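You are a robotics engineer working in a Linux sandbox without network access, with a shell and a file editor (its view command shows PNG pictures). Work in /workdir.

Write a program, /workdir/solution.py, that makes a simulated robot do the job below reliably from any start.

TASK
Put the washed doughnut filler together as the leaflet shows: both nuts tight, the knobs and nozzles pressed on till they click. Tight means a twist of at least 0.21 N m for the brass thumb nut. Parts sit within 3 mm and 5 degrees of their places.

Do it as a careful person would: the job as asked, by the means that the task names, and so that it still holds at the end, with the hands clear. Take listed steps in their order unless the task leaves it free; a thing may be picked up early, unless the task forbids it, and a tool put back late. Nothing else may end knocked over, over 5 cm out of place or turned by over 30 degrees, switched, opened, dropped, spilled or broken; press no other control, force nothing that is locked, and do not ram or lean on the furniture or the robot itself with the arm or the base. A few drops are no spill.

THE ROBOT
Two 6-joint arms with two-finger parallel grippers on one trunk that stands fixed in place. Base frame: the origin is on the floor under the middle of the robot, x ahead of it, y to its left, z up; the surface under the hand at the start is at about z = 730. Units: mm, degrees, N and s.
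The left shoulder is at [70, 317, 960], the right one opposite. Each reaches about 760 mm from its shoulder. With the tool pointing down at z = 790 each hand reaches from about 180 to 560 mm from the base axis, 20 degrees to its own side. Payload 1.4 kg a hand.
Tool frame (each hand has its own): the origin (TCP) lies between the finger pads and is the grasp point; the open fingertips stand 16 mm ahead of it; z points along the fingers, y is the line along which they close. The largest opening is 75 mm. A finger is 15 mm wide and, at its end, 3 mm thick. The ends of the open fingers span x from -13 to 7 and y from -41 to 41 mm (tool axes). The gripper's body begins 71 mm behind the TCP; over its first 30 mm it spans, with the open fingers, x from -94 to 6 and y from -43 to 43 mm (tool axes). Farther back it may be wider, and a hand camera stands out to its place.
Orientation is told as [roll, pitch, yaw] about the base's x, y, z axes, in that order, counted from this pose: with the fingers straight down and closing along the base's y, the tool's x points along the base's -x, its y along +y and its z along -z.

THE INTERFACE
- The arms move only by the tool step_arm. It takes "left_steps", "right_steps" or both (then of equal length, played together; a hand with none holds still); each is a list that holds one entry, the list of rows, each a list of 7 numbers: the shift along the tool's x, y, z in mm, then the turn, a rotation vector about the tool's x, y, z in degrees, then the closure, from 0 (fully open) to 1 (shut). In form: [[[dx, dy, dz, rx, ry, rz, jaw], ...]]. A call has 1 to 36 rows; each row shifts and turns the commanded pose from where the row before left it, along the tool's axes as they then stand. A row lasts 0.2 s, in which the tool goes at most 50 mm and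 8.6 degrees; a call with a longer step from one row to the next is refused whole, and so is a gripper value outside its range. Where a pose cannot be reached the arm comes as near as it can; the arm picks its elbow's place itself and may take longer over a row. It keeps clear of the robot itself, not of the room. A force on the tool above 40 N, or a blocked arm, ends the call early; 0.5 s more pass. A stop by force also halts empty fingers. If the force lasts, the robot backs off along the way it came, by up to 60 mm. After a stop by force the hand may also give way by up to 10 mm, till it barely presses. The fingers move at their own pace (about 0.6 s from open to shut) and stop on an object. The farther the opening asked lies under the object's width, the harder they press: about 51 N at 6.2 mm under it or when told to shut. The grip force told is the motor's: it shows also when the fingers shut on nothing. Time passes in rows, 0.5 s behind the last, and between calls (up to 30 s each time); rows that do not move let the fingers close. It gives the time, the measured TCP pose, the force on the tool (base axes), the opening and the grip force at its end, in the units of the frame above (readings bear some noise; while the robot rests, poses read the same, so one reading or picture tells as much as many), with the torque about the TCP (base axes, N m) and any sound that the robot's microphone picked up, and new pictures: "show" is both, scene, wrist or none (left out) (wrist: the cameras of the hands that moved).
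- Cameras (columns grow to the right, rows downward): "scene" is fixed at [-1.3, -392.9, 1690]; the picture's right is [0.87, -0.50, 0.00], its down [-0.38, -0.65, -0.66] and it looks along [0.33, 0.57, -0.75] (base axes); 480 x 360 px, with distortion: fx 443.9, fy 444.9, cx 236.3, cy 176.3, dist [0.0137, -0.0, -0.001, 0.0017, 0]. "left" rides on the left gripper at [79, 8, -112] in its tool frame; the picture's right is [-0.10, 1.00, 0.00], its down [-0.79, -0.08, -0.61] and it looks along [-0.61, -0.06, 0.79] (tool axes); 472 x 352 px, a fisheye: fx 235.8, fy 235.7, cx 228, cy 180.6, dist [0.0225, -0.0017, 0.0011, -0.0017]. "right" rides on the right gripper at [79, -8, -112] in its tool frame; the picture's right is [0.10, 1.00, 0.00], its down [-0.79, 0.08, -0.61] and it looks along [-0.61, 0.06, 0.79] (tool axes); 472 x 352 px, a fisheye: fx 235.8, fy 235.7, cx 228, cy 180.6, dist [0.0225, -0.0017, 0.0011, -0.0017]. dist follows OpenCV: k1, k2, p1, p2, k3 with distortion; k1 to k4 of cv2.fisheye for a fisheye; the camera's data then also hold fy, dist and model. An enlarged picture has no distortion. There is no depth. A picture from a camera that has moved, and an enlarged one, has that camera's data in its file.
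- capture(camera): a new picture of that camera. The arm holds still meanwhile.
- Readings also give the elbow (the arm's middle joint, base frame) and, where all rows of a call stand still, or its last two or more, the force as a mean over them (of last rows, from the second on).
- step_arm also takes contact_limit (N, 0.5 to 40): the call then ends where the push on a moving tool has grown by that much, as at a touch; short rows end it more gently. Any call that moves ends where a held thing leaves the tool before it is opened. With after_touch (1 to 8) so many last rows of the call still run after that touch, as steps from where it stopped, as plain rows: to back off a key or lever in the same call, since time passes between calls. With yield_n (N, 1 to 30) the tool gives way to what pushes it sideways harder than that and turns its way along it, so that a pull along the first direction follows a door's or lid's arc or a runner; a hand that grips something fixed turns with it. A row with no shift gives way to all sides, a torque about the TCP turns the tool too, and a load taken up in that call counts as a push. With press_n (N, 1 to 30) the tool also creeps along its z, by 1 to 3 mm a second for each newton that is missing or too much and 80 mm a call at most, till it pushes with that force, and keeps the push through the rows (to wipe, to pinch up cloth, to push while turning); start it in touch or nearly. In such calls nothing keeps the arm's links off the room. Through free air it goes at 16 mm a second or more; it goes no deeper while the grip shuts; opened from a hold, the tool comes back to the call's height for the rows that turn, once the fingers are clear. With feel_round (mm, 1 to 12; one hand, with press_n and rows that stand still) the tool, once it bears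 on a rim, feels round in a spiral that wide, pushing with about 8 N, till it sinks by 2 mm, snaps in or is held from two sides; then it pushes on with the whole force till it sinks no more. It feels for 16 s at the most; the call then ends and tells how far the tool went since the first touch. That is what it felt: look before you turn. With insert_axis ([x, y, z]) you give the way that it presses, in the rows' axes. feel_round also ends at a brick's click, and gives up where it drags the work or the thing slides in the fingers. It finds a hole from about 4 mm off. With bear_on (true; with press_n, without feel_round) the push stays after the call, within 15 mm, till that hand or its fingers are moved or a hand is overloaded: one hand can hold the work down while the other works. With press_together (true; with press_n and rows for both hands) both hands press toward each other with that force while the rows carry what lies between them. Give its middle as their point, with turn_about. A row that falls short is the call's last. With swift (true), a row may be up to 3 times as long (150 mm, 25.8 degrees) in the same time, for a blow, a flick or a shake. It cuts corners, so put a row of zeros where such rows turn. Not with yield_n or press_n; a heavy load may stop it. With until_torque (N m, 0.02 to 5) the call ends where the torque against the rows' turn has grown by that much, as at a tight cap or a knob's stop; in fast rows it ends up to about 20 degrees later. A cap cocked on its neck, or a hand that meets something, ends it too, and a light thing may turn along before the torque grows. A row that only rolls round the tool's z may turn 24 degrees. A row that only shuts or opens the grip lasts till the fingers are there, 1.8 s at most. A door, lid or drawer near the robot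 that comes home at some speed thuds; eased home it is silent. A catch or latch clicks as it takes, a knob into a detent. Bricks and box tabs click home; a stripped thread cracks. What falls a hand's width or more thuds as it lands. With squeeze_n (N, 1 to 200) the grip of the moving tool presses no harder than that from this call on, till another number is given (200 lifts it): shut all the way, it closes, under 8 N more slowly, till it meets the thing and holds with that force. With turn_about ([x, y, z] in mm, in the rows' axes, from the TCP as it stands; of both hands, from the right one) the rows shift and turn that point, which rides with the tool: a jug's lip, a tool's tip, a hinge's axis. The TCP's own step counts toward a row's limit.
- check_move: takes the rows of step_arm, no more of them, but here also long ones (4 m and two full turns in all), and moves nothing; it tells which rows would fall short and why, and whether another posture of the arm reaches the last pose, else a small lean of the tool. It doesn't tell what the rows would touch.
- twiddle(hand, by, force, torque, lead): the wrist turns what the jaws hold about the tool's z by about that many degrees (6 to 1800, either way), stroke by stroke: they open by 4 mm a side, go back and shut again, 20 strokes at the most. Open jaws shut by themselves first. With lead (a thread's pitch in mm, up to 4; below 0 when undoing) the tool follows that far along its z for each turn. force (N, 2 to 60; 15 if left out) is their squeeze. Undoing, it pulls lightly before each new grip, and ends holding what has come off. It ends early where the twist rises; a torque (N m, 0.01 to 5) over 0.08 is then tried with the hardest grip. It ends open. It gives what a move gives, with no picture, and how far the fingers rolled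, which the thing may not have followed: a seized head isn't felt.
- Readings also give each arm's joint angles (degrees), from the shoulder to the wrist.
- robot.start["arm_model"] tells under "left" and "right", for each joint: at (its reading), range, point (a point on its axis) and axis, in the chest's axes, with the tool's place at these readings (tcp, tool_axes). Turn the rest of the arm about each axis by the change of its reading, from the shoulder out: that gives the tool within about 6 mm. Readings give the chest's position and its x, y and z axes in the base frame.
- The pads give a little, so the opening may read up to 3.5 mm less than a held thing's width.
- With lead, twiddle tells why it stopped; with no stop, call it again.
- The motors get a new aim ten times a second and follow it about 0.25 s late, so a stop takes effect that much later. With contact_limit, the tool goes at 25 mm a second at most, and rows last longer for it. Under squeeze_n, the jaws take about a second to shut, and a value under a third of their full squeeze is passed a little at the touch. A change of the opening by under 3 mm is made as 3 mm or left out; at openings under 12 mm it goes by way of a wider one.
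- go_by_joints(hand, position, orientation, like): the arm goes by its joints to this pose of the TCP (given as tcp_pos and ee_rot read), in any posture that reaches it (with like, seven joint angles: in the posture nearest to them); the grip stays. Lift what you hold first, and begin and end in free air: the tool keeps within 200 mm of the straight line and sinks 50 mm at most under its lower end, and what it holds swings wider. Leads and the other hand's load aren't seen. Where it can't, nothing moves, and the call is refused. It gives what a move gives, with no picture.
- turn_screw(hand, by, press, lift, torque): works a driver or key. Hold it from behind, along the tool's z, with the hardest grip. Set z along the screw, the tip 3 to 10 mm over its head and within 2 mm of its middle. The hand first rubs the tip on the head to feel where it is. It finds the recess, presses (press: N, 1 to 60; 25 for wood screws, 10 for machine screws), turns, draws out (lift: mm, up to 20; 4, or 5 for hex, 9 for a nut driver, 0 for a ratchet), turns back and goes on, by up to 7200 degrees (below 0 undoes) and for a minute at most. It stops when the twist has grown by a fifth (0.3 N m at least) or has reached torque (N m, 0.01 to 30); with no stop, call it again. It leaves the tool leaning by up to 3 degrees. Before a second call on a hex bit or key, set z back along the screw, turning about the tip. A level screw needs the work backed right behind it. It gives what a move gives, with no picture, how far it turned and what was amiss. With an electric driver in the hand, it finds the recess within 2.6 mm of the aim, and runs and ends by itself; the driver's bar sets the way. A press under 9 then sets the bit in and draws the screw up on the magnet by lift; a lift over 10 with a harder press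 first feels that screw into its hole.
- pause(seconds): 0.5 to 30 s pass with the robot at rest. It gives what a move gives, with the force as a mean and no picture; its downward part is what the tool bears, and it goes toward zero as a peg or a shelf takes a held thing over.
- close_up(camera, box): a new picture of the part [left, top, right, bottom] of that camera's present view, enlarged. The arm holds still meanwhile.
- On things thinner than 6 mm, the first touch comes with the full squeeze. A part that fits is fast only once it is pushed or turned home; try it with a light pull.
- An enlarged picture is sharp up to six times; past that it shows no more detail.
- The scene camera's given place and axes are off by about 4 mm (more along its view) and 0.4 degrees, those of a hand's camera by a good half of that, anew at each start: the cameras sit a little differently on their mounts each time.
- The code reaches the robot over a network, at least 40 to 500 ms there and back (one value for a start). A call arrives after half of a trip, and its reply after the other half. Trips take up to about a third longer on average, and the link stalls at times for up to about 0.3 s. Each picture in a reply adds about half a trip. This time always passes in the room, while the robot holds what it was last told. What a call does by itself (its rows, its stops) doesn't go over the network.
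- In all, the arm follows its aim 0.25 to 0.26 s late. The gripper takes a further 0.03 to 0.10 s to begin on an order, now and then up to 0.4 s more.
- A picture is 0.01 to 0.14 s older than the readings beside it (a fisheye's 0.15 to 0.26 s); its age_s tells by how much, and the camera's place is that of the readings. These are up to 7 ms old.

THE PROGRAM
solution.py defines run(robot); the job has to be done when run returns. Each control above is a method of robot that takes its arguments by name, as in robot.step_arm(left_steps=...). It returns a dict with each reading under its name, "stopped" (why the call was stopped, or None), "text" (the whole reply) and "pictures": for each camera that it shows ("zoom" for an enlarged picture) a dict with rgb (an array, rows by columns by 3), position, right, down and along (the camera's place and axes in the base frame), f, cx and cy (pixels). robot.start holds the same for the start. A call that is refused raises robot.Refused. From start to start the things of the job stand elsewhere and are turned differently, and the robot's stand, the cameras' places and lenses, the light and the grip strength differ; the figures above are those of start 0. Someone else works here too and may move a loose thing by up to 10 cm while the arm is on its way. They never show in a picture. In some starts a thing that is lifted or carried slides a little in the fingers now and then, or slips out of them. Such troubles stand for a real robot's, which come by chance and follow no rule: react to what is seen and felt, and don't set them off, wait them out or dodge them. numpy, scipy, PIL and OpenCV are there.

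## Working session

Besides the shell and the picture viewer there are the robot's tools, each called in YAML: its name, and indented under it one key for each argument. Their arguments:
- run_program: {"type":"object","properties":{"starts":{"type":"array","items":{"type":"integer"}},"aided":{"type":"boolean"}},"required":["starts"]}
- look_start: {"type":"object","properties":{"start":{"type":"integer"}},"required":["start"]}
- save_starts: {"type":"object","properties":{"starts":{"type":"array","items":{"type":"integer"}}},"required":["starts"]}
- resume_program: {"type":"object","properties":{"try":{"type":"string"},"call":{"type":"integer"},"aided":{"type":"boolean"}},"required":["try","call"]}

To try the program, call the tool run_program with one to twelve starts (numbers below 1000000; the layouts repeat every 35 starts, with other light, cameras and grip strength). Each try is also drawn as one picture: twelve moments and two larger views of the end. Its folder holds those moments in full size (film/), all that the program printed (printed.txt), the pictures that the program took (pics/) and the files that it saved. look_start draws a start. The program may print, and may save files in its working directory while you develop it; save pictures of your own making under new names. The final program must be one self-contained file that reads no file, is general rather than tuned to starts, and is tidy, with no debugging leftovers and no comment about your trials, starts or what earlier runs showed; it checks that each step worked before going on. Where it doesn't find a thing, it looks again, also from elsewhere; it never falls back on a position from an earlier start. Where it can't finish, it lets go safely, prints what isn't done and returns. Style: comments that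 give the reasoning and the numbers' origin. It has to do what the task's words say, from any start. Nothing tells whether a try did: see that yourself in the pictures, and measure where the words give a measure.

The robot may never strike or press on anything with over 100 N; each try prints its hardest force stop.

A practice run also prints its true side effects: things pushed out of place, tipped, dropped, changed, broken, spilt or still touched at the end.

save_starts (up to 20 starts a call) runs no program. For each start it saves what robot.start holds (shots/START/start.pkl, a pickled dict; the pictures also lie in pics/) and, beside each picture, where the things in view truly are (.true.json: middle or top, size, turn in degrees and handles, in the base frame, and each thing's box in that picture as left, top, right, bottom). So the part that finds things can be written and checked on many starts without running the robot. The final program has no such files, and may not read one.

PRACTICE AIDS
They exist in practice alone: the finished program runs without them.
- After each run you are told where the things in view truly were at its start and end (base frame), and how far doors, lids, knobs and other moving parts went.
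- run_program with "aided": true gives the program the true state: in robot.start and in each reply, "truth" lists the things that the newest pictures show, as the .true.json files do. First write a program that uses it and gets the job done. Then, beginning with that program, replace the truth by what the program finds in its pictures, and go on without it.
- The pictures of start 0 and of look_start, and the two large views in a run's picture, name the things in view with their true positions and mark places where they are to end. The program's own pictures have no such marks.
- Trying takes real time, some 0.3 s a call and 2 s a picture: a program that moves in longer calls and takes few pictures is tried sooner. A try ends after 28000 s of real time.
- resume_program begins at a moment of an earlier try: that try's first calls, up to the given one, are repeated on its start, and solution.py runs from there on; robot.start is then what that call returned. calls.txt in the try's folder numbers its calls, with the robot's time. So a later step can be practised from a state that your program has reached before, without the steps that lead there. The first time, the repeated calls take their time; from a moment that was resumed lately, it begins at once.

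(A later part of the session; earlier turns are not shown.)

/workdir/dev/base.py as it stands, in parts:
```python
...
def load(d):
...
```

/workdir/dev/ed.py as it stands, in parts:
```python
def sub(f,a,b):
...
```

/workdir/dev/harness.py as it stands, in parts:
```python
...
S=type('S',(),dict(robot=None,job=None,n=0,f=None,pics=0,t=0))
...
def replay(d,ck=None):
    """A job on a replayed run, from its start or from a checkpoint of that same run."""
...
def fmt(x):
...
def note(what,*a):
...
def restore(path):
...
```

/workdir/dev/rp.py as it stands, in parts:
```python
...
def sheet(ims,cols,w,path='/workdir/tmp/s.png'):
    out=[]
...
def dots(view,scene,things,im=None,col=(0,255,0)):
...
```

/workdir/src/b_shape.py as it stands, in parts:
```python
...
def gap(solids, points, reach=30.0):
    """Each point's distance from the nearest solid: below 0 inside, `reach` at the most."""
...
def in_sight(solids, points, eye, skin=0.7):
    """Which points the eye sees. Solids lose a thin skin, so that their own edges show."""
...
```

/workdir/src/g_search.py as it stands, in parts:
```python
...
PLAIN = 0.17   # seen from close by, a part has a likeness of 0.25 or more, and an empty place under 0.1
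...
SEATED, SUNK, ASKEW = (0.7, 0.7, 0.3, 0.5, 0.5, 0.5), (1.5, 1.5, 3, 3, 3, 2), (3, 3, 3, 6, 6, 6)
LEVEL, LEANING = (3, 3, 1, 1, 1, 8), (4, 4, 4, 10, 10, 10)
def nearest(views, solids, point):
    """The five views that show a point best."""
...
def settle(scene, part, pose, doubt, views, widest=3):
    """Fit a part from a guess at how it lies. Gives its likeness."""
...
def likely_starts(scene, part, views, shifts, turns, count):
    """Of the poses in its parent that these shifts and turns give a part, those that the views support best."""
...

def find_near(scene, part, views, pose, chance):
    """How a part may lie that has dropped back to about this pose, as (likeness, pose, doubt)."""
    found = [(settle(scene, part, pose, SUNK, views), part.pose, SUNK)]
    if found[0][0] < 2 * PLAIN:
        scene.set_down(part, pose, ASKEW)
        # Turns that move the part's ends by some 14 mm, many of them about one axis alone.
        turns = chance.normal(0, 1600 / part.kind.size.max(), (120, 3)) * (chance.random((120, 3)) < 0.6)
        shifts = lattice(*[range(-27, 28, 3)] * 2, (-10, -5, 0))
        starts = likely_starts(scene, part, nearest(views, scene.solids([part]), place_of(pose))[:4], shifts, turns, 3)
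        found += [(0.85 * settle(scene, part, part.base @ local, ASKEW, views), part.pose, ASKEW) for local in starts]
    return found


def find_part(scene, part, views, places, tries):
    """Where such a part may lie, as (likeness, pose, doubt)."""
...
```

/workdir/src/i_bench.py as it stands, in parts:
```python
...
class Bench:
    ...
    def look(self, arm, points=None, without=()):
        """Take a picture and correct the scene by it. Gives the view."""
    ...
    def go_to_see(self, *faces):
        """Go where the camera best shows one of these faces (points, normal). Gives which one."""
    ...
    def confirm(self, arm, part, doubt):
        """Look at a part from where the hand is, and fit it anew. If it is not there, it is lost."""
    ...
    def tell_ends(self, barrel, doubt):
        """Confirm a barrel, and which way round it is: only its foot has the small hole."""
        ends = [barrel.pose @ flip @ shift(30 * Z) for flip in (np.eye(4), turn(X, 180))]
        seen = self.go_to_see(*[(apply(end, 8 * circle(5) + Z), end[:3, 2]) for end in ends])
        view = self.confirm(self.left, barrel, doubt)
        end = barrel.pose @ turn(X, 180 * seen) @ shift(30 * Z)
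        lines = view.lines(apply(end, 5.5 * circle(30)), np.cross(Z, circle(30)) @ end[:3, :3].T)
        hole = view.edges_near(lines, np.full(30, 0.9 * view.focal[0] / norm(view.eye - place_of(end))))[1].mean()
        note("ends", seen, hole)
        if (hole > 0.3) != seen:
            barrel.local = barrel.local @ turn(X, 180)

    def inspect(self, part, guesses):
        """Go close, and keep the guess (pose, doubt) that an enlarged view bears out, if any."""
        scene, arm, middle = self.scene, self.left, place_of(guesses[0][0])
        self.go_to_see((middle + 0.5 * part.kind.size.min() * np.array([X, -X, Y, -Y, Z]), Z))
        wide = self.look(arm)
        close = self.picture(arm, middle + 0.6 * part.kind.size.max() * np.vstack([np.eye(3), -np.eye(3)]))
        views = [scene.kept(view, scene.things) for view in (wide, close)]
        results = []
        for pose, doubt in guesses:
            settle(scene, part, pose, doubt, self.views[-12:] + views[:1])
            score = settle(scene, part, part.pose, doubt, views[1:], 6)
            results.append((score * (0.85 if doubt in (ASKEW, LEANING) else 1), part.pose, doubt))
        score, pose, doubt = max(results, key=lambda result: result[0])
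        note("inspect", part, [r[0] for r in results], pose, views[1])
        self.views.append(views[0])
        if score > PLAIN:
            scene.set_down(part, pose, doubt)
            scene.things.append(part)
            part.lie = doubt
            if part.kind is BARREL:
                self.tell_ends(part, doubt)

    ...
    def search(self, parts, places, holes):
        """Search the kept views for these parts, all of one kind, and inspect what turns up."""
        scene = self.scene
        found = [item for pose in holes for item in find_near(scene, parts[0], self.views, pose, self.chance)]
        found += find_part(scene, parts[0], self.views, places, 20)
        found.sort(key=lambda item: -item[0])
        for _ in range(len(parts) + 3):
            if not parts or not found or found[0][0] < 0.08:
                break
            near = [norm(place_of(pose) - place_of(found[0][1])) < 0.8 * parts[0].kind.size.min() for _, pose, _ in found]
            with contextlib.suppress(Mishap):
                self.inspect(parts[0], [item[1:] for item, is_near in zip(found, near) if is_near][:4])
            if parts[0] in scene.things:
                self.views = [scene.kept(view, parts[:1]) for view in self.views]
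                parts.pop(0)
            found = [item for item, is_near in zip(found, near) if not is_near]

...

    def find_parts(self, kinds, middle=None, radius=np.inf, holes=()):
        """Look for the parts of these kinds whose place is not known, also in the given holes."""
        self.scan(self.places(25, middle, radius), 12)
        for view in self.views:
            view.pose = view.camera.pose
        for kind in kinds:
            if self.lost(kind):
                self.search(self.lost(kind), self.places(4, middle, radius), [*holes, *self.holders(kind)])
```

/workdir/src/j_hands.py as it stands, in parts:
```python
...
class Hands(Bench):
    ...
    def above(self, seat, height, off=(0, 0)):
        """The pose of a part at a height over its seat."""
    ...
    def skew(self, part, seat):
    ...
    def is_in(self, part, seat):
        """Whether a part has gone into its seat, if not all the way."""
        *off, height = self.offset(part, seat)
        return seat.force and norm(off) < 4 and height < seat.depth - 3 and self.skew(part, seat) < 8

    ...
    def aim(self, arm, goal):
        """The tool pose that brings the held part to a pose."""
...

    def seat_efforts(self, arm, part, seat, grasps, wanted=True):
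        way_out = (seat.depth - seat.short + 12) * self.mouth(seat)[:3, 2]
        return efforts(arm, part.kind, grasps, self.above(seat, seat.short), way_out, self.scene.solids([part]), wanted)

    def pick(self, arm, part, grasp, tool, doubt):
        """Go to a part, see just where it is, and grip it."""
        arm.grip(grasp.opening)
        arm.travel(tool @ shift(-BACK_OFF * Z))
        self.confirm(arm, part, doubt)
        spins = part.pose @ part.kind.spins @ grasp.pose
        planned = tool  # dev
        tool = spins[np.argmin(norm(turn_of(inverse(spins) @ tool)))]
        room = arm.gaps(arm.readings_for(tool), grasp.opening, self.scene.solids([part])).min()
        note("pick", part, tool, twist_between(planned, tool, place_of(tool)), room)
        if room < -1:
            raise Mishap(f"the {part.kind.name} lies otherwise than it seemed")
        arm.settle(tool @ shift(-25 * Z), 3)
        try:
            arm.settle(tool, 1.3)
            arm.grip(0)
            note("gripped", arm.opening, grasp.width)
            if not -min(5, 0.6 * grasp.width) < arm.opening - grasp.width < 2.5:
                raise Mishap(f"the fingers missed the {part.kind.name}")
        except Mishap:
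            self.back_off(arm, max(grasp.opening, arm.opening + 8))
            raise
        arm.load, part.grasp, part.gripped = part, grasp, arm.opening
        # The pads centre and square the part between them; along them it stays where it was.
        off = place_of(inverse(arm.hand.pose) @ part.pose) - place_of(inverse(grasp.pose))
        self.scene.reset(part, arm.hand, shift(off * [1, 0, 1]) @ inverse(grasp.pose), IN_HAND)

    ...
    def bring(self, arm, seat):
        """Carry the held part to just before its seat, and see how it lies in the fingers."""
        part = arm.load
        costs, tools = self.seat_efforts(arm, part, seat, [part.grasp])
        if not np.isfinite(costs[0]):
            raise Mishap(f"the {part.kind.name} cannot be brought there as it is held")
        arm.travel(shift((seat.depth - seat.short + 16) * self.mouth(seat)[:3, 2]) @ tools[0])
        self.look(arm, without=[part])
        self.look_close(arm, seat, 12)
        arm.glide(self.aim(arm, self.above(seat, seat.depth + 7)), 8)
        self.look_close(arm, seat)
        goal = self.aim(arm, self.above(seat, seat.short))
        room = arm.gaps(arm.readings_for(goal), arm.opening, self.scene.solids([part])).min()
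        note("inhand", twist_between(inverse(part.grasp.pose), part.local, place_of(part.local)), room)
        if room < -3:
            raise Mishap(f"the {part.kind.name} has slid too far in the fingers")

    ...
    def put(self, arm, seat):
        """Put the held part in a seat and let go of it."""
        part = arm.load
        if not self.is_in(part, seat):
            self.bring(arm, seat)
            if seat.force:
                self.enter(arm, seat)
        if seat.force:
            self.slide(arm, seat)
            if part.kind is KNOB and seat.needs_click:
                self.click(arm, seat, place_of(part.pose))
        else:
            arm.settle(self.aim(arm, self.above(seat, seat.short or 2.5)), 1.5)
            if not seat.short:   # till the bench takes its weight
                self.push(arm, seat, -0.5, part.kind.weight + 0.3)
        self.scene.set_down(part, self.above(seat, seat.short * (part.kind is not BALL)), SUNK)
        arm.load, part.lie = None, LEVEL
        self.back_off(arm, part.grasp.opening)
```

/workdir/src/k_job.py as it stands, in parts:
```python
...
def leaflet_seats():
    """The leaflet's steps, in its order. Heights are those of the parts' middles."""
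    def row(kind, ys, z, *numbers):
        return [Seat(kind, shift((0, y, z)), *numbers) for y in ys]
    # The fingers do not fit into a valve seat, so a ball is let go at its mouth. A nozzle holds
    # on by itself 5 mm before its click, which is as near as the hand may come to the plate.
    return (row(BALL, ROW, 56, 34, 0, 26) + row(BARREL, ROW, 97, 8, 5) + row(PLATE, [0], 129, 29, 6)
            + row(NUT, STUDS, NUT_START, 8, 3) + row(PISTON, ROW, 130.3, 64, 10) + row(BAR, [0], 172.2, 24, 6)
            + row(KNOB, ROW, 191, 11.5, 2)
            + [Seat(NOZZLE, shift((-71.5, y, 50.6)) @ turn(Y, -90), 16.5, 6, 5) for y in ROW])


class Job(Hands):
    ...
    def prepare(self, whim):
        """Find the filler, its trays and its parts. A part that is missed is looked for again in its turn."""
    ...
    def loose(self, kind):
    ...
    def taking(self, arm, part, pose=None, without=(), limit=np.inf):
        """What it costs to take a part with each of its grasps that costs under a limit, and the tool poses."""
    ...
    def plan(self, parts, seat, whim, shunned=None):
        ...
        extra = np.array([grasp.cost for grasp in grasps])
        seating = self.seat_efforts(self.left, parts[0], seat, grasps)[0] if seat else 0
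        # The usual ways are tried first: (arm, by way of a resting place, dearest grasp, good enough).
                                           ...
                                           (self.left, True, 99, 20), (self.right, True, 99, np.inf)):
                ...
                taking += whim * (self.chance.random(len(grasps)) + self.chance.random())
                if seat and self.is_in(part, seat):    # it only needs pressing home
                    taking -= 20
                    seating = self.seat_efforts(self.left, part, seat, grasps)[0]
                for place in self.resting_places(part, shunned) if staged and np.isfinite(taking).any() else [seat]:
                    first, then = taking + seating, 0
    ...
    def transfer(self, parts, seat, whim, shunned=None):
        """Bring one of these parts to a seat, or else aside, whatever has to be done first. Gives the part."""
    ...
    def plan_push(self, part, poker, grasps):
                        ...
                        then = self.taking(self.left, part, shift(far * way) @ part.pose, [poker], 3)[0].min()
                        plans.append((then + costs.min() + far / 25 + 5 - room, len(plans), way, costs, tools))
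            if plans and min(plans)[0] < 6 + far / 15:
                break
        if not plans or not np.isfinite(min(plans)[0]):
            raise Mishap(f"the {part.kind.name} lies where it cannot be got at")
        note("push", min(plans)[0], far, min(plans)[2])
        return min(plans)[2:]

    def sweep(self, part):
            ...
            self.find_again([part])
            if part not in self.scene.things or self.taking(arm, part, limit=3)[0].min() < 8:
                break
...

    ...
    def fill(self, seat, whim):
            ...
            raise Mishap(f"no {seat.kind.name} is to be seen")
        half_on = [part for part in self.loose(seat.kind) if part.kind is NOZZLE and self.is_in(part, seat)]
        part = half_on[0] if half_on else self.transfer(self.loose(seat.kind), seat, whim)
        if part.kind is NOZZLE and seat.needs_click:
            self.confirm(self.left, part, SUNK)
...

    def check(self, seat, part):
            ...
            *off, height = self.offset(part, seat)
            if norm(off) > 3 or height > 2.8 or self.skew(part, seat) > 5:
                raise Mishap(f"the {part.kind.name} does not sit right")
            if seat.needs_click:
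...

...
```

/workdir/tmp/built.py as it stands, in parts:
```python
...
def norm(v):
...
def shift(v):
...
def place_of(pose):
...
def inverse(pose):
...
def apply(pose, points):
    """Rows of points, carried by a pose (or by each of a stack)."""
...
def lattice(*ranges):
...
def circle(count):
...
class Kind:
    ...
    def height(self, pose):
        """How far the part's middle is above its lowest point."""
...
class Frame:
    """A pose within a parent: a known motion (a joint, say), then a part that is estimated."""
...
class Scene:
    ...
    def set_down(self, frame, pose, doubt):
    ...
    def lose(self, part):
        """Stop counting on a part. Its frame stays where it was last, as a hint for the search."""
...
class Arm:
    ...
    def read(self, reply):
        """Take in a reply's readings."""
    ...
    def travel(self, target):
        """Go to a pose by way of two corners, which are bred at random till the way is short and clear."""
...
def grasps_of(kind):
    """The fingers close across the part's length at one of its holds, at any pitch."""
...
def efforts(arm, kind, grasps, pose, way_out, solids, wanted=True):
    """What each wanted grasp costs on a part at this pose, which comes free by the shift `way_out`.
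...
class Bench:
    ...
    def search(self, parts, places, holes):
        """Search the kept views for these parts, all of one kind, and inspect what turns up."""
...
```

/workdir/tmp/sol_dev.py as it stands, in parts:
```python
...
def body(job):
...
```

```bash
cd /workdir; W=150 ./lg 038 11 0 300 | grep -e barrel -e ends -e STEP -e room -e push -e scan | head -60
```

```text
9 scan 720 12 0.01 0.01
51 inspect barrel [0.43 0.35 0.19 0.13] (576,246,761|z 0,0.01,1.00)
54 refit barrel(576,246,761|z 0,0.01,1.00) [0.52 0.52 0.16 0.52 0.15]
54 ends 0 0
57 inspect barrel [0.42 0.36 0.10 0.07] (263,602,759|z 0.01,0,1.00)
60 refit barrel(264,602,758|z 0.01,0.01,1.00) [0.30 0.30 0.21 0.25 0.15]
60 ends 0 0
63 inspect barrel [0.40 0.11] (287,337,761|z 0.01,0,1.00)
65 refit barrel(287,337,761|z 0.01,0,1.00) [0.36 0.36 0.18 0.16 0.10]
65 ends 0 0
65 STEP 0 put on a ball
86 STEP 1 put on a ball
107 STEP 2 put on a ball
133 STEP 3 put on a barrel
133 plan left False 0 barrel(287,337,760|z 0,0,1.00) (-3,0,24|z 0,0,-1.00) (427,234,826|z 0,0,1.00)
137 refit barrel(287,336,760|z 0,0,1.00) [0.33 0.33 0.12 0.21 0.24]
137 pick barrel(287,336,760|z 0,0,1.00) (286,339,784|z 0,0,-1.00) [-0.18 -0.2 0.05 -0.11 -0.03 0.04] 20
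145 refit barrel(427,235,847|z -0.02,0,1.00) [0.42 0.43 0.42 0.36 0.29]
147 refit barrel(425,234,842|z 0.01,0,1.00) [0.41 0.41 0.38 0.38 0.36]
158 refit barrel(427,234,826|z 0,-0.01,1.00) [0.46 0.46 0.46 0.44 0.45]
158 ends 0 0
158 STEP 4 put on a barrel
158 plan left False 0.35 barrel(265,602,758|z 0.01,0.01,1.00) (-3,0,24|z 0,0,-1.00) (426,290,826|z 0,0,1.00)
162 refit barrel(265,603,758|z 0.01,0,1.00) [0.31 0.30 0.16 0.26 0.12]
162 pick barrel(265,603,758|z 0.01,0,1.00) (262,603,782|z -0.01,0,-1.00) [ 0.15 0.68 -0.18 0.26 0.09 -0.11] 18.92
169 refit barrel(428,292,851|z 0,0,1.00) [0.15 0.44 0.41 0.38 0.24]
171 refit barrel(425,289,841|z 0,0,1.00) [0.42 0.42 0.38 0.38 0.34]
180 refit barrel(427,290,826|z 0,0,1.00) [0.26 0.26 0.24 0.23 0.26]
180 ends 0 0.02
180 STEP 5 put on a barrel
180 plan left False 4.68 barrel(576,245,761|z 0,0.01,1.00) (-3,0,27|z 0.17,0,-0.98) (428,180,826|z 0,0,1.00)
184 refit barrel(576,246,761|z 0,0.01,1.00) [0]
184 MISHAP the barrel is not where it was
184 scan 74 6 0.04 0.04
199 inspect barrel [0.42 0.34 0.42 0.34] (576,244,760|z 0,0.01,1.00)
201 refit barrel(576,244,760|z 0,0.01,1.00) [0.53 0.53 0.21 0.50 0.19]
201 ends 0 0
201 plan left False 6.16 barrel(576,244,760|z 0,0.01,1.00) (-4,0,23|z 0.17,0,-0.98) (428,180,826|z 0,0,1.00)
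205 refit barrel(576,244,760|z 0,0.01,1.00) [0]
205 MISHAP the barrel is not where it was
205 scan 75 6 0.04 0.04
220 inspect barrel [0.41 0.31 0.14 0.07] (576,244,760|z -0.01,0,1.00)
222 refit barrel(576,244,760|z 0,0.01,1.00) [0.54 0.54 0.32 0.52 0.29]
222 ends 0 0.01
222 plan left False 6.64 barrel(576,244,760|z 0,0.01,1.00) (-3,0,27|z 0.17,0,-0.98) (428,180,826|z 0,0,1.00)
226 refit barrel(576,244,760|z 0,0.01,1.00) [0]
226 MISHAP the barrel is not where it was
226 scan 75 6 0.04 0.04
241 inspect barrel [0.42 0.42 0.32 0.12] (576,246,760|z 0,0.01,1.00)
244 refit barrel(576,246,760|z 0,0.01,1.00) [0.50 0.50 0.46 0.13 0.17]
244 ends 0 0
244 plan left False 11.25 barrel(576,246,760|z 0,0.01,1.00) (-4,0,23|z 0.17,0,-0.98) (428,180,826|z 0,0,1.00)
248 refit barrel(576,246,760|z 0,0.01,1.00) [0]
248 MISHAP the barrel is not where it was
248 scan 75 5 0.04 0.04
261 inspect barrel [0.44 0.34 0.46 0.13] (577,246,760|z 0,0.01,1.00)
264 refit barrel(576,247,760|z 0,0.01,1.00) [0.51 0.51 0.39 0.10 0.32]
264 ends 0 0.02
264 plan left False 8.33 barrel(576,247,760|z 0,0.01,1.00) (-3,0,27|z 0.17,0,-0.98) (428,180,826|z 0,0,1.00)
268 refit barrel(576,247,760|z 0,0.01,1.00) [0]
```

```bash
cd /workdir; cat tmp/sh.py | head -30; ls runs/038_start11/ov | sed -n '/018[0-9]/p' | tr '\n' ' '; python tmp/sh.py 038:11 183-184 3 400; python - <<'E'
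import cv2,glob,numpy as np
fs=[f for f in sorted(glob.glob('/workdir/runs/038_start0/ov/*r.jpg')) if f.split('/')[-1][:4] in('0578','0650','0665','0705')]+[f for f in sorted(glob.glob('/workdir/runs/038_start11/ov/018[34]*.jpg'))][:2]
ims=[cv2.resize(cv2.imread(f),(480,400)) for f in fs]
cv2.imwrite('/workdir/tmp/s.png',np.vstack([np.hstack(ims[:3]),np.hstack(ims[3:6])]))
E
```

```text
import sys,glob,cv2,numpy as np
# sh.py run first last [cols] [scale]
run=glob.glob('/workdir/runs/%03d_start%s'%(int(sys.argv[1].split(':')[0]),(sys.argv[1].split(':')+['*'])[1]))[0]
sel=sys.argv[2]
fs=sorted(glob.glob(run+'/ov/*.jpg'))
def keep(f):
    b=f.split('/')[-1][:-4]; n=int(b[:4])
    if sel=='i': return b.endswith('i')
    for p in sel.split(','):
        a=p.split('-')
        if int(a[0])<=n<=int(a[-1]): return True
fs=[f for f in fs if keep(f)]
cols=int(sys.argv[3]) if len(sys.argv)>3 else 3; w=int(sys.argv[4]) if len(sys.argv)>4 else 500
ims=[]
for f in fs:
    im=cv2.imread(f); s=w/im.shape[1]; im=cv2.resize(im,None,fx=s,fy=s,interpolation=cv2.INTER_AREA); im=cv2.convertScaleAbs(im,alpha=1.25)
    cv2.putText(im,f.split('/')[-1][:-4],(4,16),0,.55,(0,255,255),2); ims.append(im)
h=max(i.shape[0] for i in ims); ims=[np.pad(i,((0,h-i.shape[0]),(0,w-i.shape[1]),(0,0))) for i in ims]
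while len(ims)%cols: ims.append(ims[0]*0)
cv2.imwrite('/workdir/tmp/s.png',np.vstack([np.hstack(ims[i:i+cols]) for i in range(0,len(ims),cols)]))
0180.jpg 0180r.jpg 0183.jpg 0184.jpg 0184r.jpg 0186.jpg 0188.jpg 
```

View /workdir/tmp/s.png

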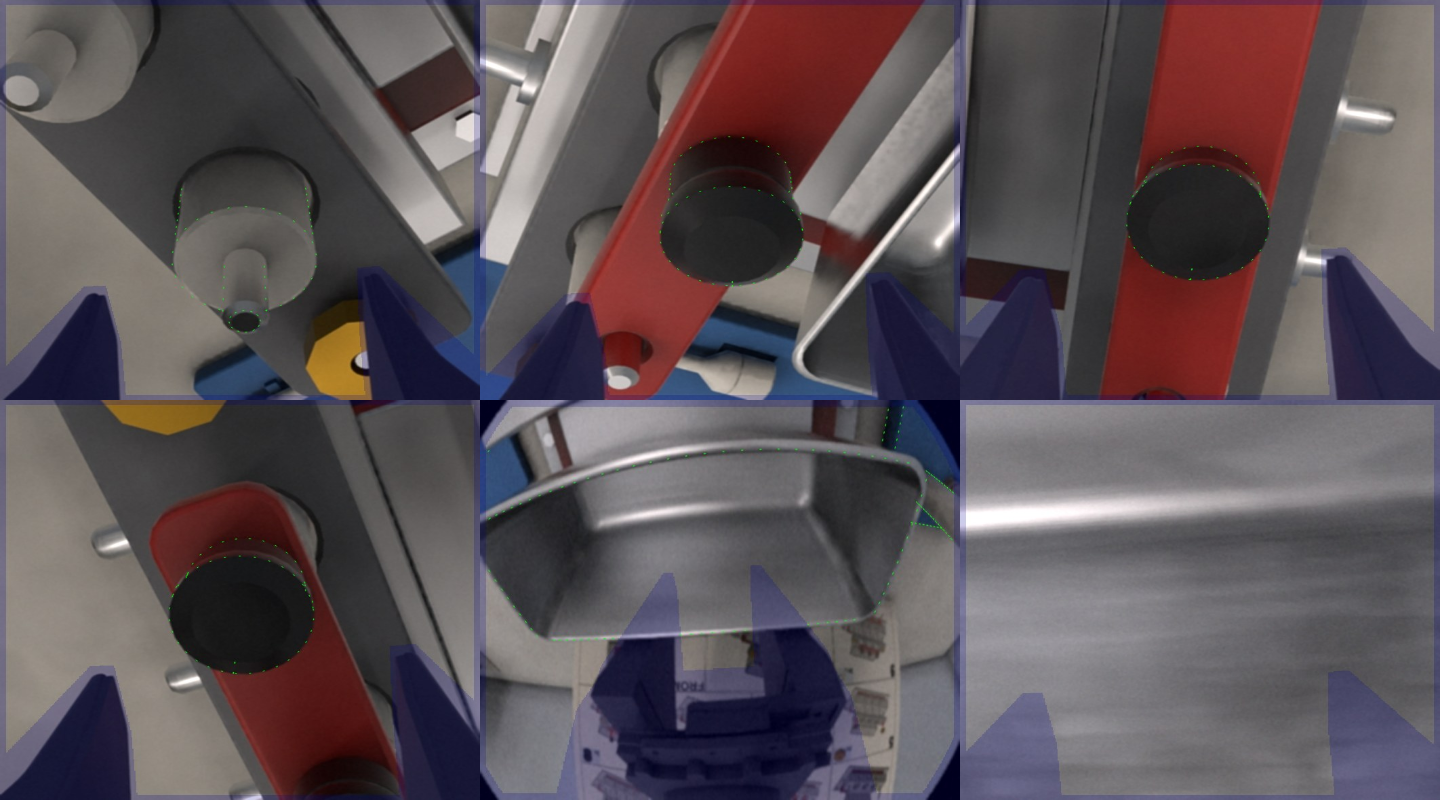

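```bash
cd /workdir; cat > tmp/t14.py <<'E'
import sys; sys.path.insert(0,'/workdir/dev')
import harness as H
from harness import *
job=restore('/workdir/runs/%s/ck_%s.pkl'%(sys.argv[1],sys.argv[2]))
B=inverse(job.body.pose)
print(fmt(job.body.pose),'leaflet',fmt(B@job.leaflet.pose),'deep',fmt(B@job.deep_tray.pose),'flat',fmt(B@job.flat_tray.pose))
for p in job.parts:
    if p.kind in (BALL,NUT,BARREL): print(p.kind.name,np.round(place_of(B@p.pose)),end='; ')
part=job.loose(globals()[sys.argv[3]])[0]; print('\npart',fmt(B@part.pose))
poker=[p for p in job.parts if p.kind is PISTON][0]
grasps=grasps_of(PISTON); self=job
solids, middle = self.scene.solids([part, poker]), place_of(part.pose)
raised = [solid for solid in solids if place_of(solid[0])[2] > BENCH]
hull = apply(part.pose, part.shape.hull)
for far in 30,80:
  for i,way in enumerate(circle(24)):
    track = np.linspace(0, far, far // 8)[:, None, None] * way
    start = middle - (((middle - hull) @ way).max() + 5 + poker.kind.size[0] / 2) * way
    start = shift(start + (4 + poker.kind.size[2] / 2 - part.kind.height(part.pose)) * Z)
    a=(gap(raised, hull + track) > gap(raised, hull, 3) - 1).all(); b=gap(raised, apply(start, poker.shape.hull) + track[:6]).min()
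    c=t=None
    if a and b>-3:
        c=efforts(self.left, poker.kind, grasps, start, 40 * way, solids)[0].min()
        t=self.taking(self.left, part, shift(far * way) @ part.pose, [poker], 3)[0].min()
    if a and b>-6: print(far,i*15,a,round(b,1),c,t)
E
python tmp/t14.py 038_start2 s01 BALL; python tmp/t14.py 038_start8 s07 NUT; grep "inspect nut" runs/038_start8/dev.log; python tmp/sh.py 038:8 $(grep "inspect nut" runs/038_start8/dev.log | awk '{printf "%s,",$1}' | sed 's/,$//') 4 400
```

```text
(405.7,269.6,730.0|z -0.00,0.00,1.00|x 1.00,-0.02,0.00) leaflet (205.2,-46.0,-0.1|z 0.00,-0.00,1.00|x 0.99,-0.12,-0.00) deep (-94.2,250.1,0.2|z 0.00,-0.00,1.00|x 1.00,-0.02,-0.00) flat (-27.5,-332.7,-0.2|z -0.00,-0.00,1.00|x 0.98,-0.19,-0.00)
ball [ 0. -0. 56.]; ball [-0. 55. 56.]; ball [134.  84.   9.]; nut [  39. -172.    7.]; nut [ -97. -121.    8.]; barrel [-122.  145.   30.]; barrel [-134.    6.   30.]; barrel [179. 277.  29.]; 
part (134.2,84.2,8.8|z -0.00,-0.00,1.00|x 1.00,0.02,0.00)
30 75 True -3.0 inf inf
30 90 True -0.4 inf inf
30 270 True -0.8 0.16227103482894348 inf
30 285 True -3.0 1.432072667721259 inf
30 300 True -3.0 1.6914820321826889 inf
30 315 True -3.0 inf inf
30 330 True -4.1 None None
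80 75 True -3.0 inf 0.9277711209839978
80 90 True -0.7 inf 0.7669548796695782
80 270 True -0.8 0.16227103482894348 inf
80 285 True -2.9 1.432072667721259 inf
80 300 True -3.0 1.6914820321826889 2.217956147996804
80 315 True -3.0 inf 1.0058318502037287
80 330 True -4.1 None None
(351.7,223.4,730.2|z 0.00,0.00,1.00|x 1.00,-0.00,-0.00) leaflet (258.2,3.8,0.4|z -0.00,-0.00,1.00|x 1.00,0.02,0.00) deep (-69.3,255.6,0.0|z -0.00,-0.00,1.00|x 1.00,0.00,0.00) flat (-33.8,-334.3,-0.6|z -0.00,-0.00,1.00|x 1.00,-0.02,0.00)
ball [ 0.  0. 56.]; ball [  0. -55.  56.]; ball [ 0. 55. 56.]; nut [  0. 102. 151.]; nut [  67. -117.   11.]; barrel [-0.  0. 97.]; barrel [ 0. 55. 97.]; barrel [ -0. -55.  97.]; 
part (67.4,-116.9,10.9|z -0.31,0.16,0.94|x -0.72,0.60,-0.34)
30 180 True -1.7 0.0 inf
30 195 True -5.2 None None
80 180 True -1.7 0.0 inf
80 195 True -5.2 None None
  43   98  22  174 inspect nut [0.52 0.52 0.52 0.52] (507.9,86.3,737.8|z -0.00,0.00,1.00|x 1.00,-0.00,0.00)
  46  102  24  188 inspect nut [0.15 0.15 0.15 0.17] (418.3,104.3,741.8|z -0.26,0.24,0.93|x -0.66,0.66,-0.36)
```

View /workdir/tmp/s.png

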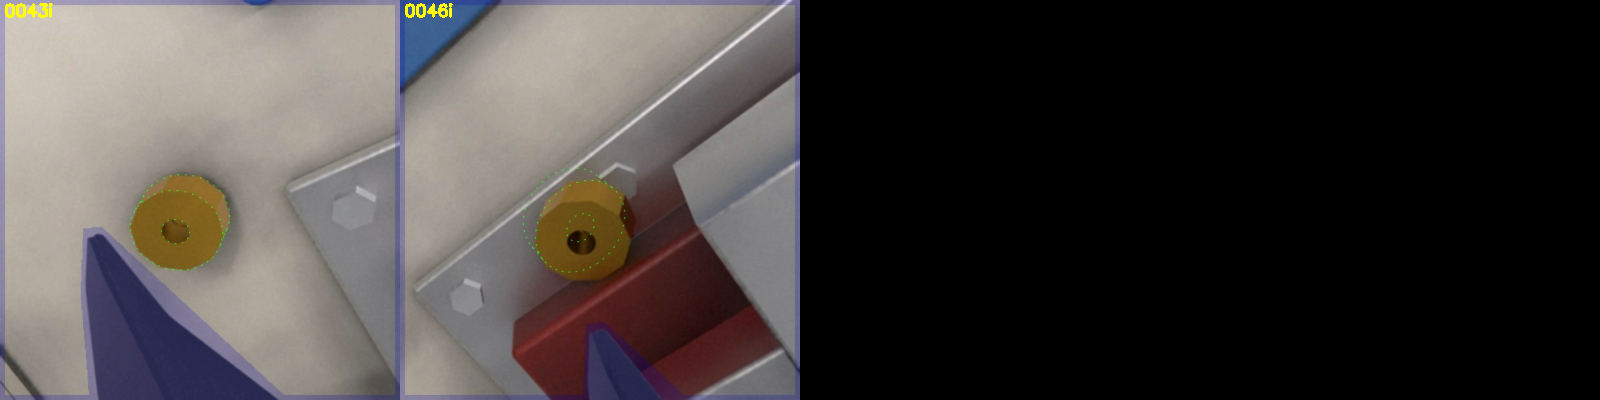

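```bash
cd /workdir; W=150 ./lg 038 7 195 345 | grep -e plan -e room -e push -e MISH -e inspect -e ends -e gripped -e inhand | cut -c1-150 | head -30; echo; W=150 ./lg 038 5 228 260 | grep -e plan -e refit -e MISH -e inspect | head -6;echo;  W=150 ./lg 038 9 190 225 | grep -e plan -e refit -e MISH -e inspect | head -6
python - <<'E'
import glob,re,collections,numpy as np
R=collections.defaultdict(list)
for f in sorted(glob.glob('/workdir/runs/038_start*/dev.log')):
    last=None
    for l in open(f):
        if ' STEP ' in l: kind=l.split()[-1]
        if ' slide ' in l: last=[float(v) for v in re.search(r'\[(.*?)\]',l).group(1).split()]
        if ' placed ' in l:
            p=[float(v) for v in re.search(r'\[(.*?)\]',l).group(1).split()]
            R[kind].append([np.hypot(*p[:2]),p[2],float(l.split()[-1]),last[2]])
for k,v in R.items():
    v=np.array(v); print(k,len(v),'lat max %.1f'%v[:,0].max(),'height %.1f..%.1f'%(v[:,1].min(),v[:,1].max()),'skew max %.1f'%v[:,2].max(),'slide height %.1f..%.1f'%(v[:,3].min(),v[:,3].max()))
E
```

```text
196 gripped 34.50 36
204 inhand [ 0.49 0.11 -0.61 -0.04 -0.06 0.07] 11.66
215 ends 0 0.01
215 room []
215 push 2.89 30 [ 0.5 -0.87 0. ]
222 gripped 25.80 27
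223 push 2.84 30 [ 0.5 -0.87 0. ]
247 inspect barrel [0.39 0.31 0.14 0.07] (616,127,760|z 0,0,1.00)
250 ends 0 0.01
250 push 2.78 30 [-0.26 -0.97 0. ]
271 inspect barrel [0.45 0.48] (610,23,759|z 0.01,-0.01,-1.00)
274 ends 1 0
274 MISHAP the barrel lies where it cannot be got at
279 inhand [ 0.1 0.23 -1.71 -0.11 -0.52 0.06] 15.38
288 plan left False 3.47 barrel(611,21,760|z -0.01,0,1.00) (-7,0,20|z 0.64,0,-0.77) (421,153,826|z 0,0,1.00)
295 gripped 34.80 36
301 inhand [ 2.24 0.13 -3.35 -0. -3.04 0. ] 11.08
313 ends 0 0
313 plan left False 0.36 plate(409,-98,760|z 0,0,1.00) (-0,-5,6|z 0,0.34,-0.94) (423,208,858|z 0,0,1.00)
322 gripped 49.60 50
328 inhand [-0.88 -0.07 1.53 0.08 -0.19 -0.04] 6.22
339 plan left False 1.10 nut(539,3,749|z 0.02,-0.01,1.00) (-4,0,10|z 0.50,0,-0.87) (425,310,880|z 0,0,1.00)

229 refit plate(413,271,858|z 0.01,-0.01,1.00) [0.59 0.58 0.58 0.59 0.58]
229 plan left False 0.25 nut(246,262,738|z 0,-0.01,1.00) (0,0,12|z 0,0,-1.00) (413,374,880|z 0,0,1.00)
233 refit nut(246,262,738|z 0,-0.01,1.00) [0 0 0 0 0]
233 MISHAP the nut is not where it was
242 inspect nut [0.51 0.51 0.51 0.51] (214,325,738|z 0,0,1.00)
242 plan left False 2.43 nut(214,325,738|z 0,0,1.00) (-1,0,14|z 0,0,-1.00) (413,375,880|z 0,0,1.00)

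192 refit barrel(417,325,827|z 0,0,1.00) [0.27 0.25 0.27 0.25 0.27]
192 plan left False 0.92 barrel(606,444,759|z 0.01,0,1.00) (-6,0,21|z 0.50,0,-0.87) (416,215,826|z 0,0,1.00)
196 refit barrel(607,444,759|z 0.01,0.01,1.00) [-0.01 0.02 0.01 0.01 0]
196 MISHAP the barrel is not where it was
205 inspect barrel [0.42 0.35 0.10 0.10] (579,383,759|z 0,0,1.00)
208 refit barrel(579,384,759|z 0,0,1.00) [0.36 0.37 0.34 0.08 0.03]
barrel 23 lat max 2.2 height -1.1..1.0 skew max 1.6 slide height -3.4..2.2
plate 7 lat max 1.6 height -0.5..1.1 skew max 2.4 slide height -1.0..-0.2
nut 13 lat max 2.2 height -2.7..1.0 skew max 1.0 slide height -3.2..1.2
piston 19 lat max 2.5 height -0.2..2.8 skew max 1.4 slide height -3.6..3.2
bar 6 lat max 1.5 height -0.5..0.7 skew max 1.9 slide height -0.7..5.6
knob 29 lat max 2.5 height -0.6..3.5 skew max 0.6 slide height 0.7..3.6
nozzle 18 lat max 2.0 height -0.3..1.6 skew max 1.1 slide height 3.1..5.5
```

```bash
cd /workdir; python - <<'E'
import sys; sys.path.insert(0,'dev')
from ed import sub
# seats and balls
sub('j_hands.py','''        return seat.force and norm(off) < 4 and''','''        return seat.depth and norm(off) < 4.5 and''')
sub('j_hands.py','''    def seat_efforts(''','''    def release_height(self, arm, seat):
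        """A ball that has slid up between the pads is let go that much higher, or the fingers would jam."""
        slid = place_of(arm.load.pose) - place_of(arm.hand.pose @ inverse(arm.load.grasp.pose))
        return seat.short + max(slid[2], 0) * (seat.kind is BALL and seat.depth > 0)

    def seat_efforts(''')
sub('j_hands.py','''        goal = self.aim(arm, self.above(seat, seat.short))
''','''        goal = self.aim(arm, self.above(seat, self.release_height(arm, seat)))
''')
sub('j_hands.py','''self.above(seat, seat.short or 2.5)), 1.5)''','''self.above(seat, self.release_height(arm, seat) or 2.5)), 1.5)''')
sub('k_job.py','row(BALL, ROW, 56, 34, 0, 26)','row(BALL, ROW, 56, 34, 0, 29)')
sub('k_job.py','''        half_on = [part for part in self.loose(seat.kind) if part.kind is NOZZLE and self.is_in(part, seat)]
        part = half_on[0] if half_on else self.transfer(self.loose(seat.kind), seat, whim)
''','''        there = [part for part in self.loose(seat.kind) if self.is_in(part, seat)]
        if there and seat.kind in (BALL, NOZZLE):    # left by an earlier try; these are not gripped again
            part = there[0]
            self.go_to_see((place_of(part.pose) + 8 * Z + 3 * circle(5), Z))
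        else:
            part = self.transfer(there or self.loose(seat.kind), seat, whim)
''')
sub('k_job.py','''                if seat and self.is_in(part, seat):    # it only needs pressing home
                    taking -= 20
                    seating = self.seat_efforts(self.left, part, seat, grasps)[0]
''','''                taking -= 20 * bool(seat and self.is_in(part, seat))    # it only needs pressing home
''')
sub('k_job.py','''            if norm(off) > 3 or height > 2.8 or self.skew(part, seat) > 5:
''','''            # One look is good to 3 mm; a part that has missed its seat stands 8 mm high or more.
            if norm(off) > 4.5 or height > 5.5 or self.skew(part, seat) > 5:
''')
sub('i_bench.py','if (hole > 0.3) != seen:','if (hole > 0.18) != seen:    # a third of its rim or more is found where there is one')
# a part that the stand-off pose does not show
sub('j_hands.py','''        arm.travel(tool @ shift(-BACK_OFF * Z))
        self.confirm(arm, part, doubt)
''','''        skin, arm.lens.pose = apply(part.pose, part.shape.skin), tool @ shift(-BACK_OFF * Z) @ arm.camera.local
        hidden = in_sight(self.scene.solids([part]), skin, arm.lens.eye).mean() < 0.5 and doubt is not SUNK
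        if hidden and arm is self.left:    # behind the hopper, say
            self.go_to_see((skin, Z))
            self.confirm(arm, part, doubt)
        arm.travel(tool @ shift(-BACK_OFF * Z))
        if hidden:
            self.look(arm)
        else:
            self.confirm(arm, part, doubt)
''')
sub('j_hands.py','''        skin, arm.lens.pose = apply(part.pose, part.shape.skin), tool @ shift(-BACK_OFF * Z) @ arm.camera.local
        hidden = in_sight(self.scene.solids([part]), skin, arm.lens.eye).mean() < 0.5 and doubt is not SUNK
''','''        skin, eye = apply(part.pose, part.shape.skin), place_of(tool @ shift(-BACK_OFF * Z) @ arm.camera.local)
        hidden = doubt is not SUNK and in_sight(self.scene.solids([part]), skin, eye).mean() < 0.4
''')
# pushes
sub('k_job.py','''                start = shift(start + (4 + poker.kind.size[2] / 2 - part.kind.height(part.pose)) * Z)
                room = gap(raised, apply(start, poker.shape.hull) + track[:6], 5).min()
                if room > 0.5 and (gap(raised, hull + track) > gap(raised, hull, 3) - 1).all():
                    costs, tools = efforts(self.left, poker.kind, grasps, start, 40 * way, solids)
''','''                start += (4 + poker.kind.size[2] / 2 - part.kind.height(part.pose)) * Z
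                starts = shift(start + np.outer((0, 3, -3, 6, -6), np.cross(Z, way)))    # off centre, along a wall
                rooms = [gap(raised, apply(start, poker.shape.hull) + track[:6], 4).min() for start in starts]
                room, start = max(rooms), starts[np.argmax(rooms)]
                if room > 0.5 and (gap(raised, hull + track) > gap(raised, hull, 3) - 1).all():
                    costs, tools = efforts(self.left, poker.kind, grasps, start, 40 * way, solids)
''')
sub('k_job.py','far / 25 + 5 - room','far / 25 + 4 - room')
sub('k_job.py','''        if not plans or not np.isfinite(min(plans)[0]):
''','''        if not plans or not np.isfinite(min(plans)[0]):
            self.scene.lose(part)    # another look may tell otherwise
''')
sub('k_job.py','self.taking(arm, part, limit=3)[0].min() < 8','self.taking(arm, part, without=[poker], limit=3)[0].min() < 8')
E
sed -n 1,103p src/b_shape.py | grep -n "skin\|hull" ; sed -n 120,149p src/b_shape.py; cat dev/rp.py
```

```text
80:    def skin(self):
86:    def hull(self):
            over = np.stack([norm(local[:, :2]) - half[0], over[:, 2]], 1)
        result[near] = np.minimum(result[near], norm(np.maximum(over, 0)) + np.minimum(over.max(1), 0))
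    return result.reshape(points.shape[:-1])


def in_sight(solids, points, eye, skin=0.7):
    """Which points the eye sees. Solids lose a thin skin, so that their own edges show."""
    flat = points.reshape(-1, 3)
    seen = np.ones(len(flat), bool)
    rays = unit(flat - eye)
    for frame, half, is_round in solids:
        to_middle = place_of(frame) - eye
        near = np.flatnonzero(seen & (rays @ to_middle > np.sqrt(max(0, to_middle @ to_middle - half @ half)))
                              if to_middle @ to_middle > half @ half else seen)
        if not len(near):
            continue
        start = -to_middle @ frame[:3, :3]
        way = (flat[near] - eye) @ frame[:3, :3] + 1e-9
        inner = np.maximum(half - skin, 0.1)
        a, b = (-inner - start) / way, (inner - start) / way
        enter, leave = np.minimum(a, b).max(1), np.maximum(a, b).min(1)
        if is_round:
            square = (way[:, :2] ** 2).sum(1)
            middle = -(way[:, :2] @ start[:2]) / square
            root = np.sqrt(np.maximum(middle ** 2 - (start[:2] @ start[:2] - inner[0] ** 2) / square, 0))
            enter, leave = np.maximum(enter, middle - root), np.minimum(leave, middle + root)
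        seen[near] = ~((enter < leave) & (enter < 1) & (leave > 0))
    return seen.reshape(points.shape[:-1])


"""Replay helpers: rp.until('037_start15','s04',call) runs the job on the logged replies up to a refit at that call."""
import sys; sys.path.insert(0,'/workdir/dev')
import harness as H
from harness import *
class Stop(BaseException): pass
def refits(d,ck,last=10**9,hook=None):
    """Replays; calls hook(job,part,doubt,views,starts) before each refit."""
    job=replay(d,ck); H.note=lambda *a:None; H.log=lambda *a:None
    old=Hands.refit
    def refit(s,part,doubt,views,starts):
        hook(s,part,doubt,views,starts)
        if S.n>=last: raise Stop
        return old(s,part,doubt,views,starts)
    Hands.refit=refit
    try:
        if ck is None: job.prepare()
        for i,(name,seat,action) in enumerate(job.steps()):
            if i<getattr(job,'done',0): continue
            job.persist(seat,action)
    except (Stop,EOFError,Mishap) as e: pass
    finally: Hands.refit=old
    return job
import io,zlib
def stored(s,pick=lambda n,kind,held:True):
    S.robot=None
    for n,kind,held,b in pickle.load(open('/workdir/tmp/refits_%d.pkl'%s,'rb')):
        if pick(n,kind,held):
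            job,part,doubt,views,starts=Up(io.BytesIO(zlib.decompress(b))).load(); S.job=job
            yield n,job,part,doubt,views,starts
def sheet(ims,cols,w,path='/workdir/tmp/s.png'):
    out=[]
    for t,im in ims:
        im=cv2.resize(im[...,::-1],(w,int(w*im.shape[0]/im.shape[1])),interpolation=cv2.INTER_AREA); im=cv2.convertScaleAbs(im,alpha=1.2); cv2.putText(im,t,(3,15),0,.5,(0,255,255),2); out.append(im)
    h=max(i.shape[0] for i in out); out=[np.pad(i,((0,h-i.shape[0]),(0,0),(0,0))) for i in out]
    while len(out)%cols: out.append(out[0]*0)
    cv2.imwrite(path,np.vstack([np.hstack(out[i:i+cols]) for i in range(0,len(out),cols)]))
def dots(view,scene,things,im=None,col=(0,255,0)):
    im=view.image.copy() if im is None else im
    for t,m in zip(things,scene.samples(view,things,scene.solids(things)+[s for t in things for s in t.shape.solids_at(t.pose)])):
        for u in view.project(t.shape.outline(t.pose,view.eye)[0][m]): cv2.circle(im,tuple(np.round(u*16).astype(int)),int(16*im.shape[1]/330),col,-1,cv2.LINE_AA,4)
    return im
```

```bash
cd /workdir; python - <<'E'
import sys; sys.path.insert(0,'dev')
from ed import sub
s=open('src/g_search.py').read()
a=s.index('def find_near'); b=s.index('def find_part')
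s=s[:a]+'''def find_near(scene, part, views, pose, doubt, chance):
    """How a part may lie that is only roughly at this pose, as (likeness, pose, doubt)."""
    scene.set_down(part, pose, doubt)
    # Turns that move the part's ends by some 14 mm, many of them about one axis alone.
    turns = chance.normal(0, min(25, 1600 / part.kind.size.max()), (120, 3)) * (chance.random((120, 3)) < 0.6)
    shifts = lattice(*[range(-27, 28, 3) if doubt is ASKEW else range(-12, 13, 2)] * 2, (-10, -5, 0, 5))
    starts = likely_starts(scene, part, nearest(views, scene.solids([part]), place_of(pose))[:4], shifts, turns, 3)
    return [(0.85 * settle(scene, part, part.base @ local, doubt, views), part.pose, doubt) for local in starts]


'''+s[b:]
open('src/g_search.py','w').write(s)
sub('i_bench.py','''        found = [item for pose in holes for item in find_near(scene, parts[0], self.views, pose, self.chance)]
        found += find_part(scene, parts[0], self.views, places, 20)
''','''        found = find_part(scene, parts[0], self.views, places, 20)
        for pose in holes:
            found.append((settle(scene, parts[0], pose, SUNK, self.views), parts[0].pose, SUNK))
            if found[-1][0] < 2 * PLAIN:
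                found += find_near(scene, parts[0], self.views, pose, ASKEW, self.chance)
''')
sub('i_bench.py','''        results = []
        for pose, doubt in guesses:
            settle(scene, part, pose, doubt, self.views[-12:] + views[:1])
            score = settle(scene, part, part.pose, doubt, views[1:], 6)
            results.append((score * (0.85 if doubt in (ASKEW, LEANING) else 1), part.pose, doubt))
        score, pose, doubt = max(results, key=lambda result: result[0])
        note("inspect", part, [r[0] for r in results], pose, views[1])
''','''
        def tried(pose, doubt):
            settle(scene, part, pose, doubt, self.views[-12:] + views[:1])
            score = settle(scene, part, part.pose, doubt, views[1:], 6)
            return score * (0.85 if doubt in (ASKEW, LEANING) else 1), part.pose, doubt

        results = [tried(*guess) for guess in guesses]
        score, pose, doubt = max(results, key=lambda result: result[0])
        if 0.6 * PLAIN < score < 1.6 * PLAIN and part.kind is not BALL:    # it may lie otherwise than guessed
            results += [tried(*item[1:]) for item in find_near(scene, part, self.views[-12:] + views, pose, LEANING, self.chance)]
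            score, pose, doubt = max(results, key=lambda result: result[0])
        note("inspect", part, [r[0] for r in results], pose, views[1])
''')
E
cat > tmp/t15.py <<'E'
import sys; sys.path.insert(0,'/workdir/dev')
import harness as H
from harness import *
import rp
job=replay(sys.argv[1]); last=int(sys.argv[2]); ims=[]
class Stop(BaseException): pass
def nt(what,*a):
    if what=='inspect':
        print(S.n,a[0].kind.name,fmt(a[1]),fmt(inverse(job.body.pose)@a[2]),'%.0f'%time.process_time())
        ims.append((str(S.n),rp.dots(a[-1],job.scene,[Frame(None,a[2],None,a[0].shape)])))
        if S.n>=last: raise Stop
H.note=nt; H.log=lambda *a:None
try: job.prepare(0)
except Stop: pass
rp.sheet(ims[-3:],3,400)
E
python tmp/t15.py 038_start8 46
```

```text
34 ball [0.42] (-22.2,394.5,10.1|z -0.00,-0.00,1.00|x 1.00,0.00,0.00) 12
37 ball [0.51] (-155.3,112.8,8.9|z -0.00,-0.00,1.00|x 1.00,0.00,0.00) 13
40 ball [0.33] (-194.2,291.3,8.6|z -0.00,-0.00,1.00|x 1.00,0.00,0.00) 14
43 nut [0.52 0.52 0.52 0.52] (156.7,-135.5,7.8|z -0.00,0.00,1.00|x 1.00,0.00,0.00) 19
46 nut [0.15 0.15 0.15 0.17 0.28 0.49 0.27] (64.7,-113.0,13.8|z 0.29,0.07,0.96|x -0.28,0.96,0.02) 24
```

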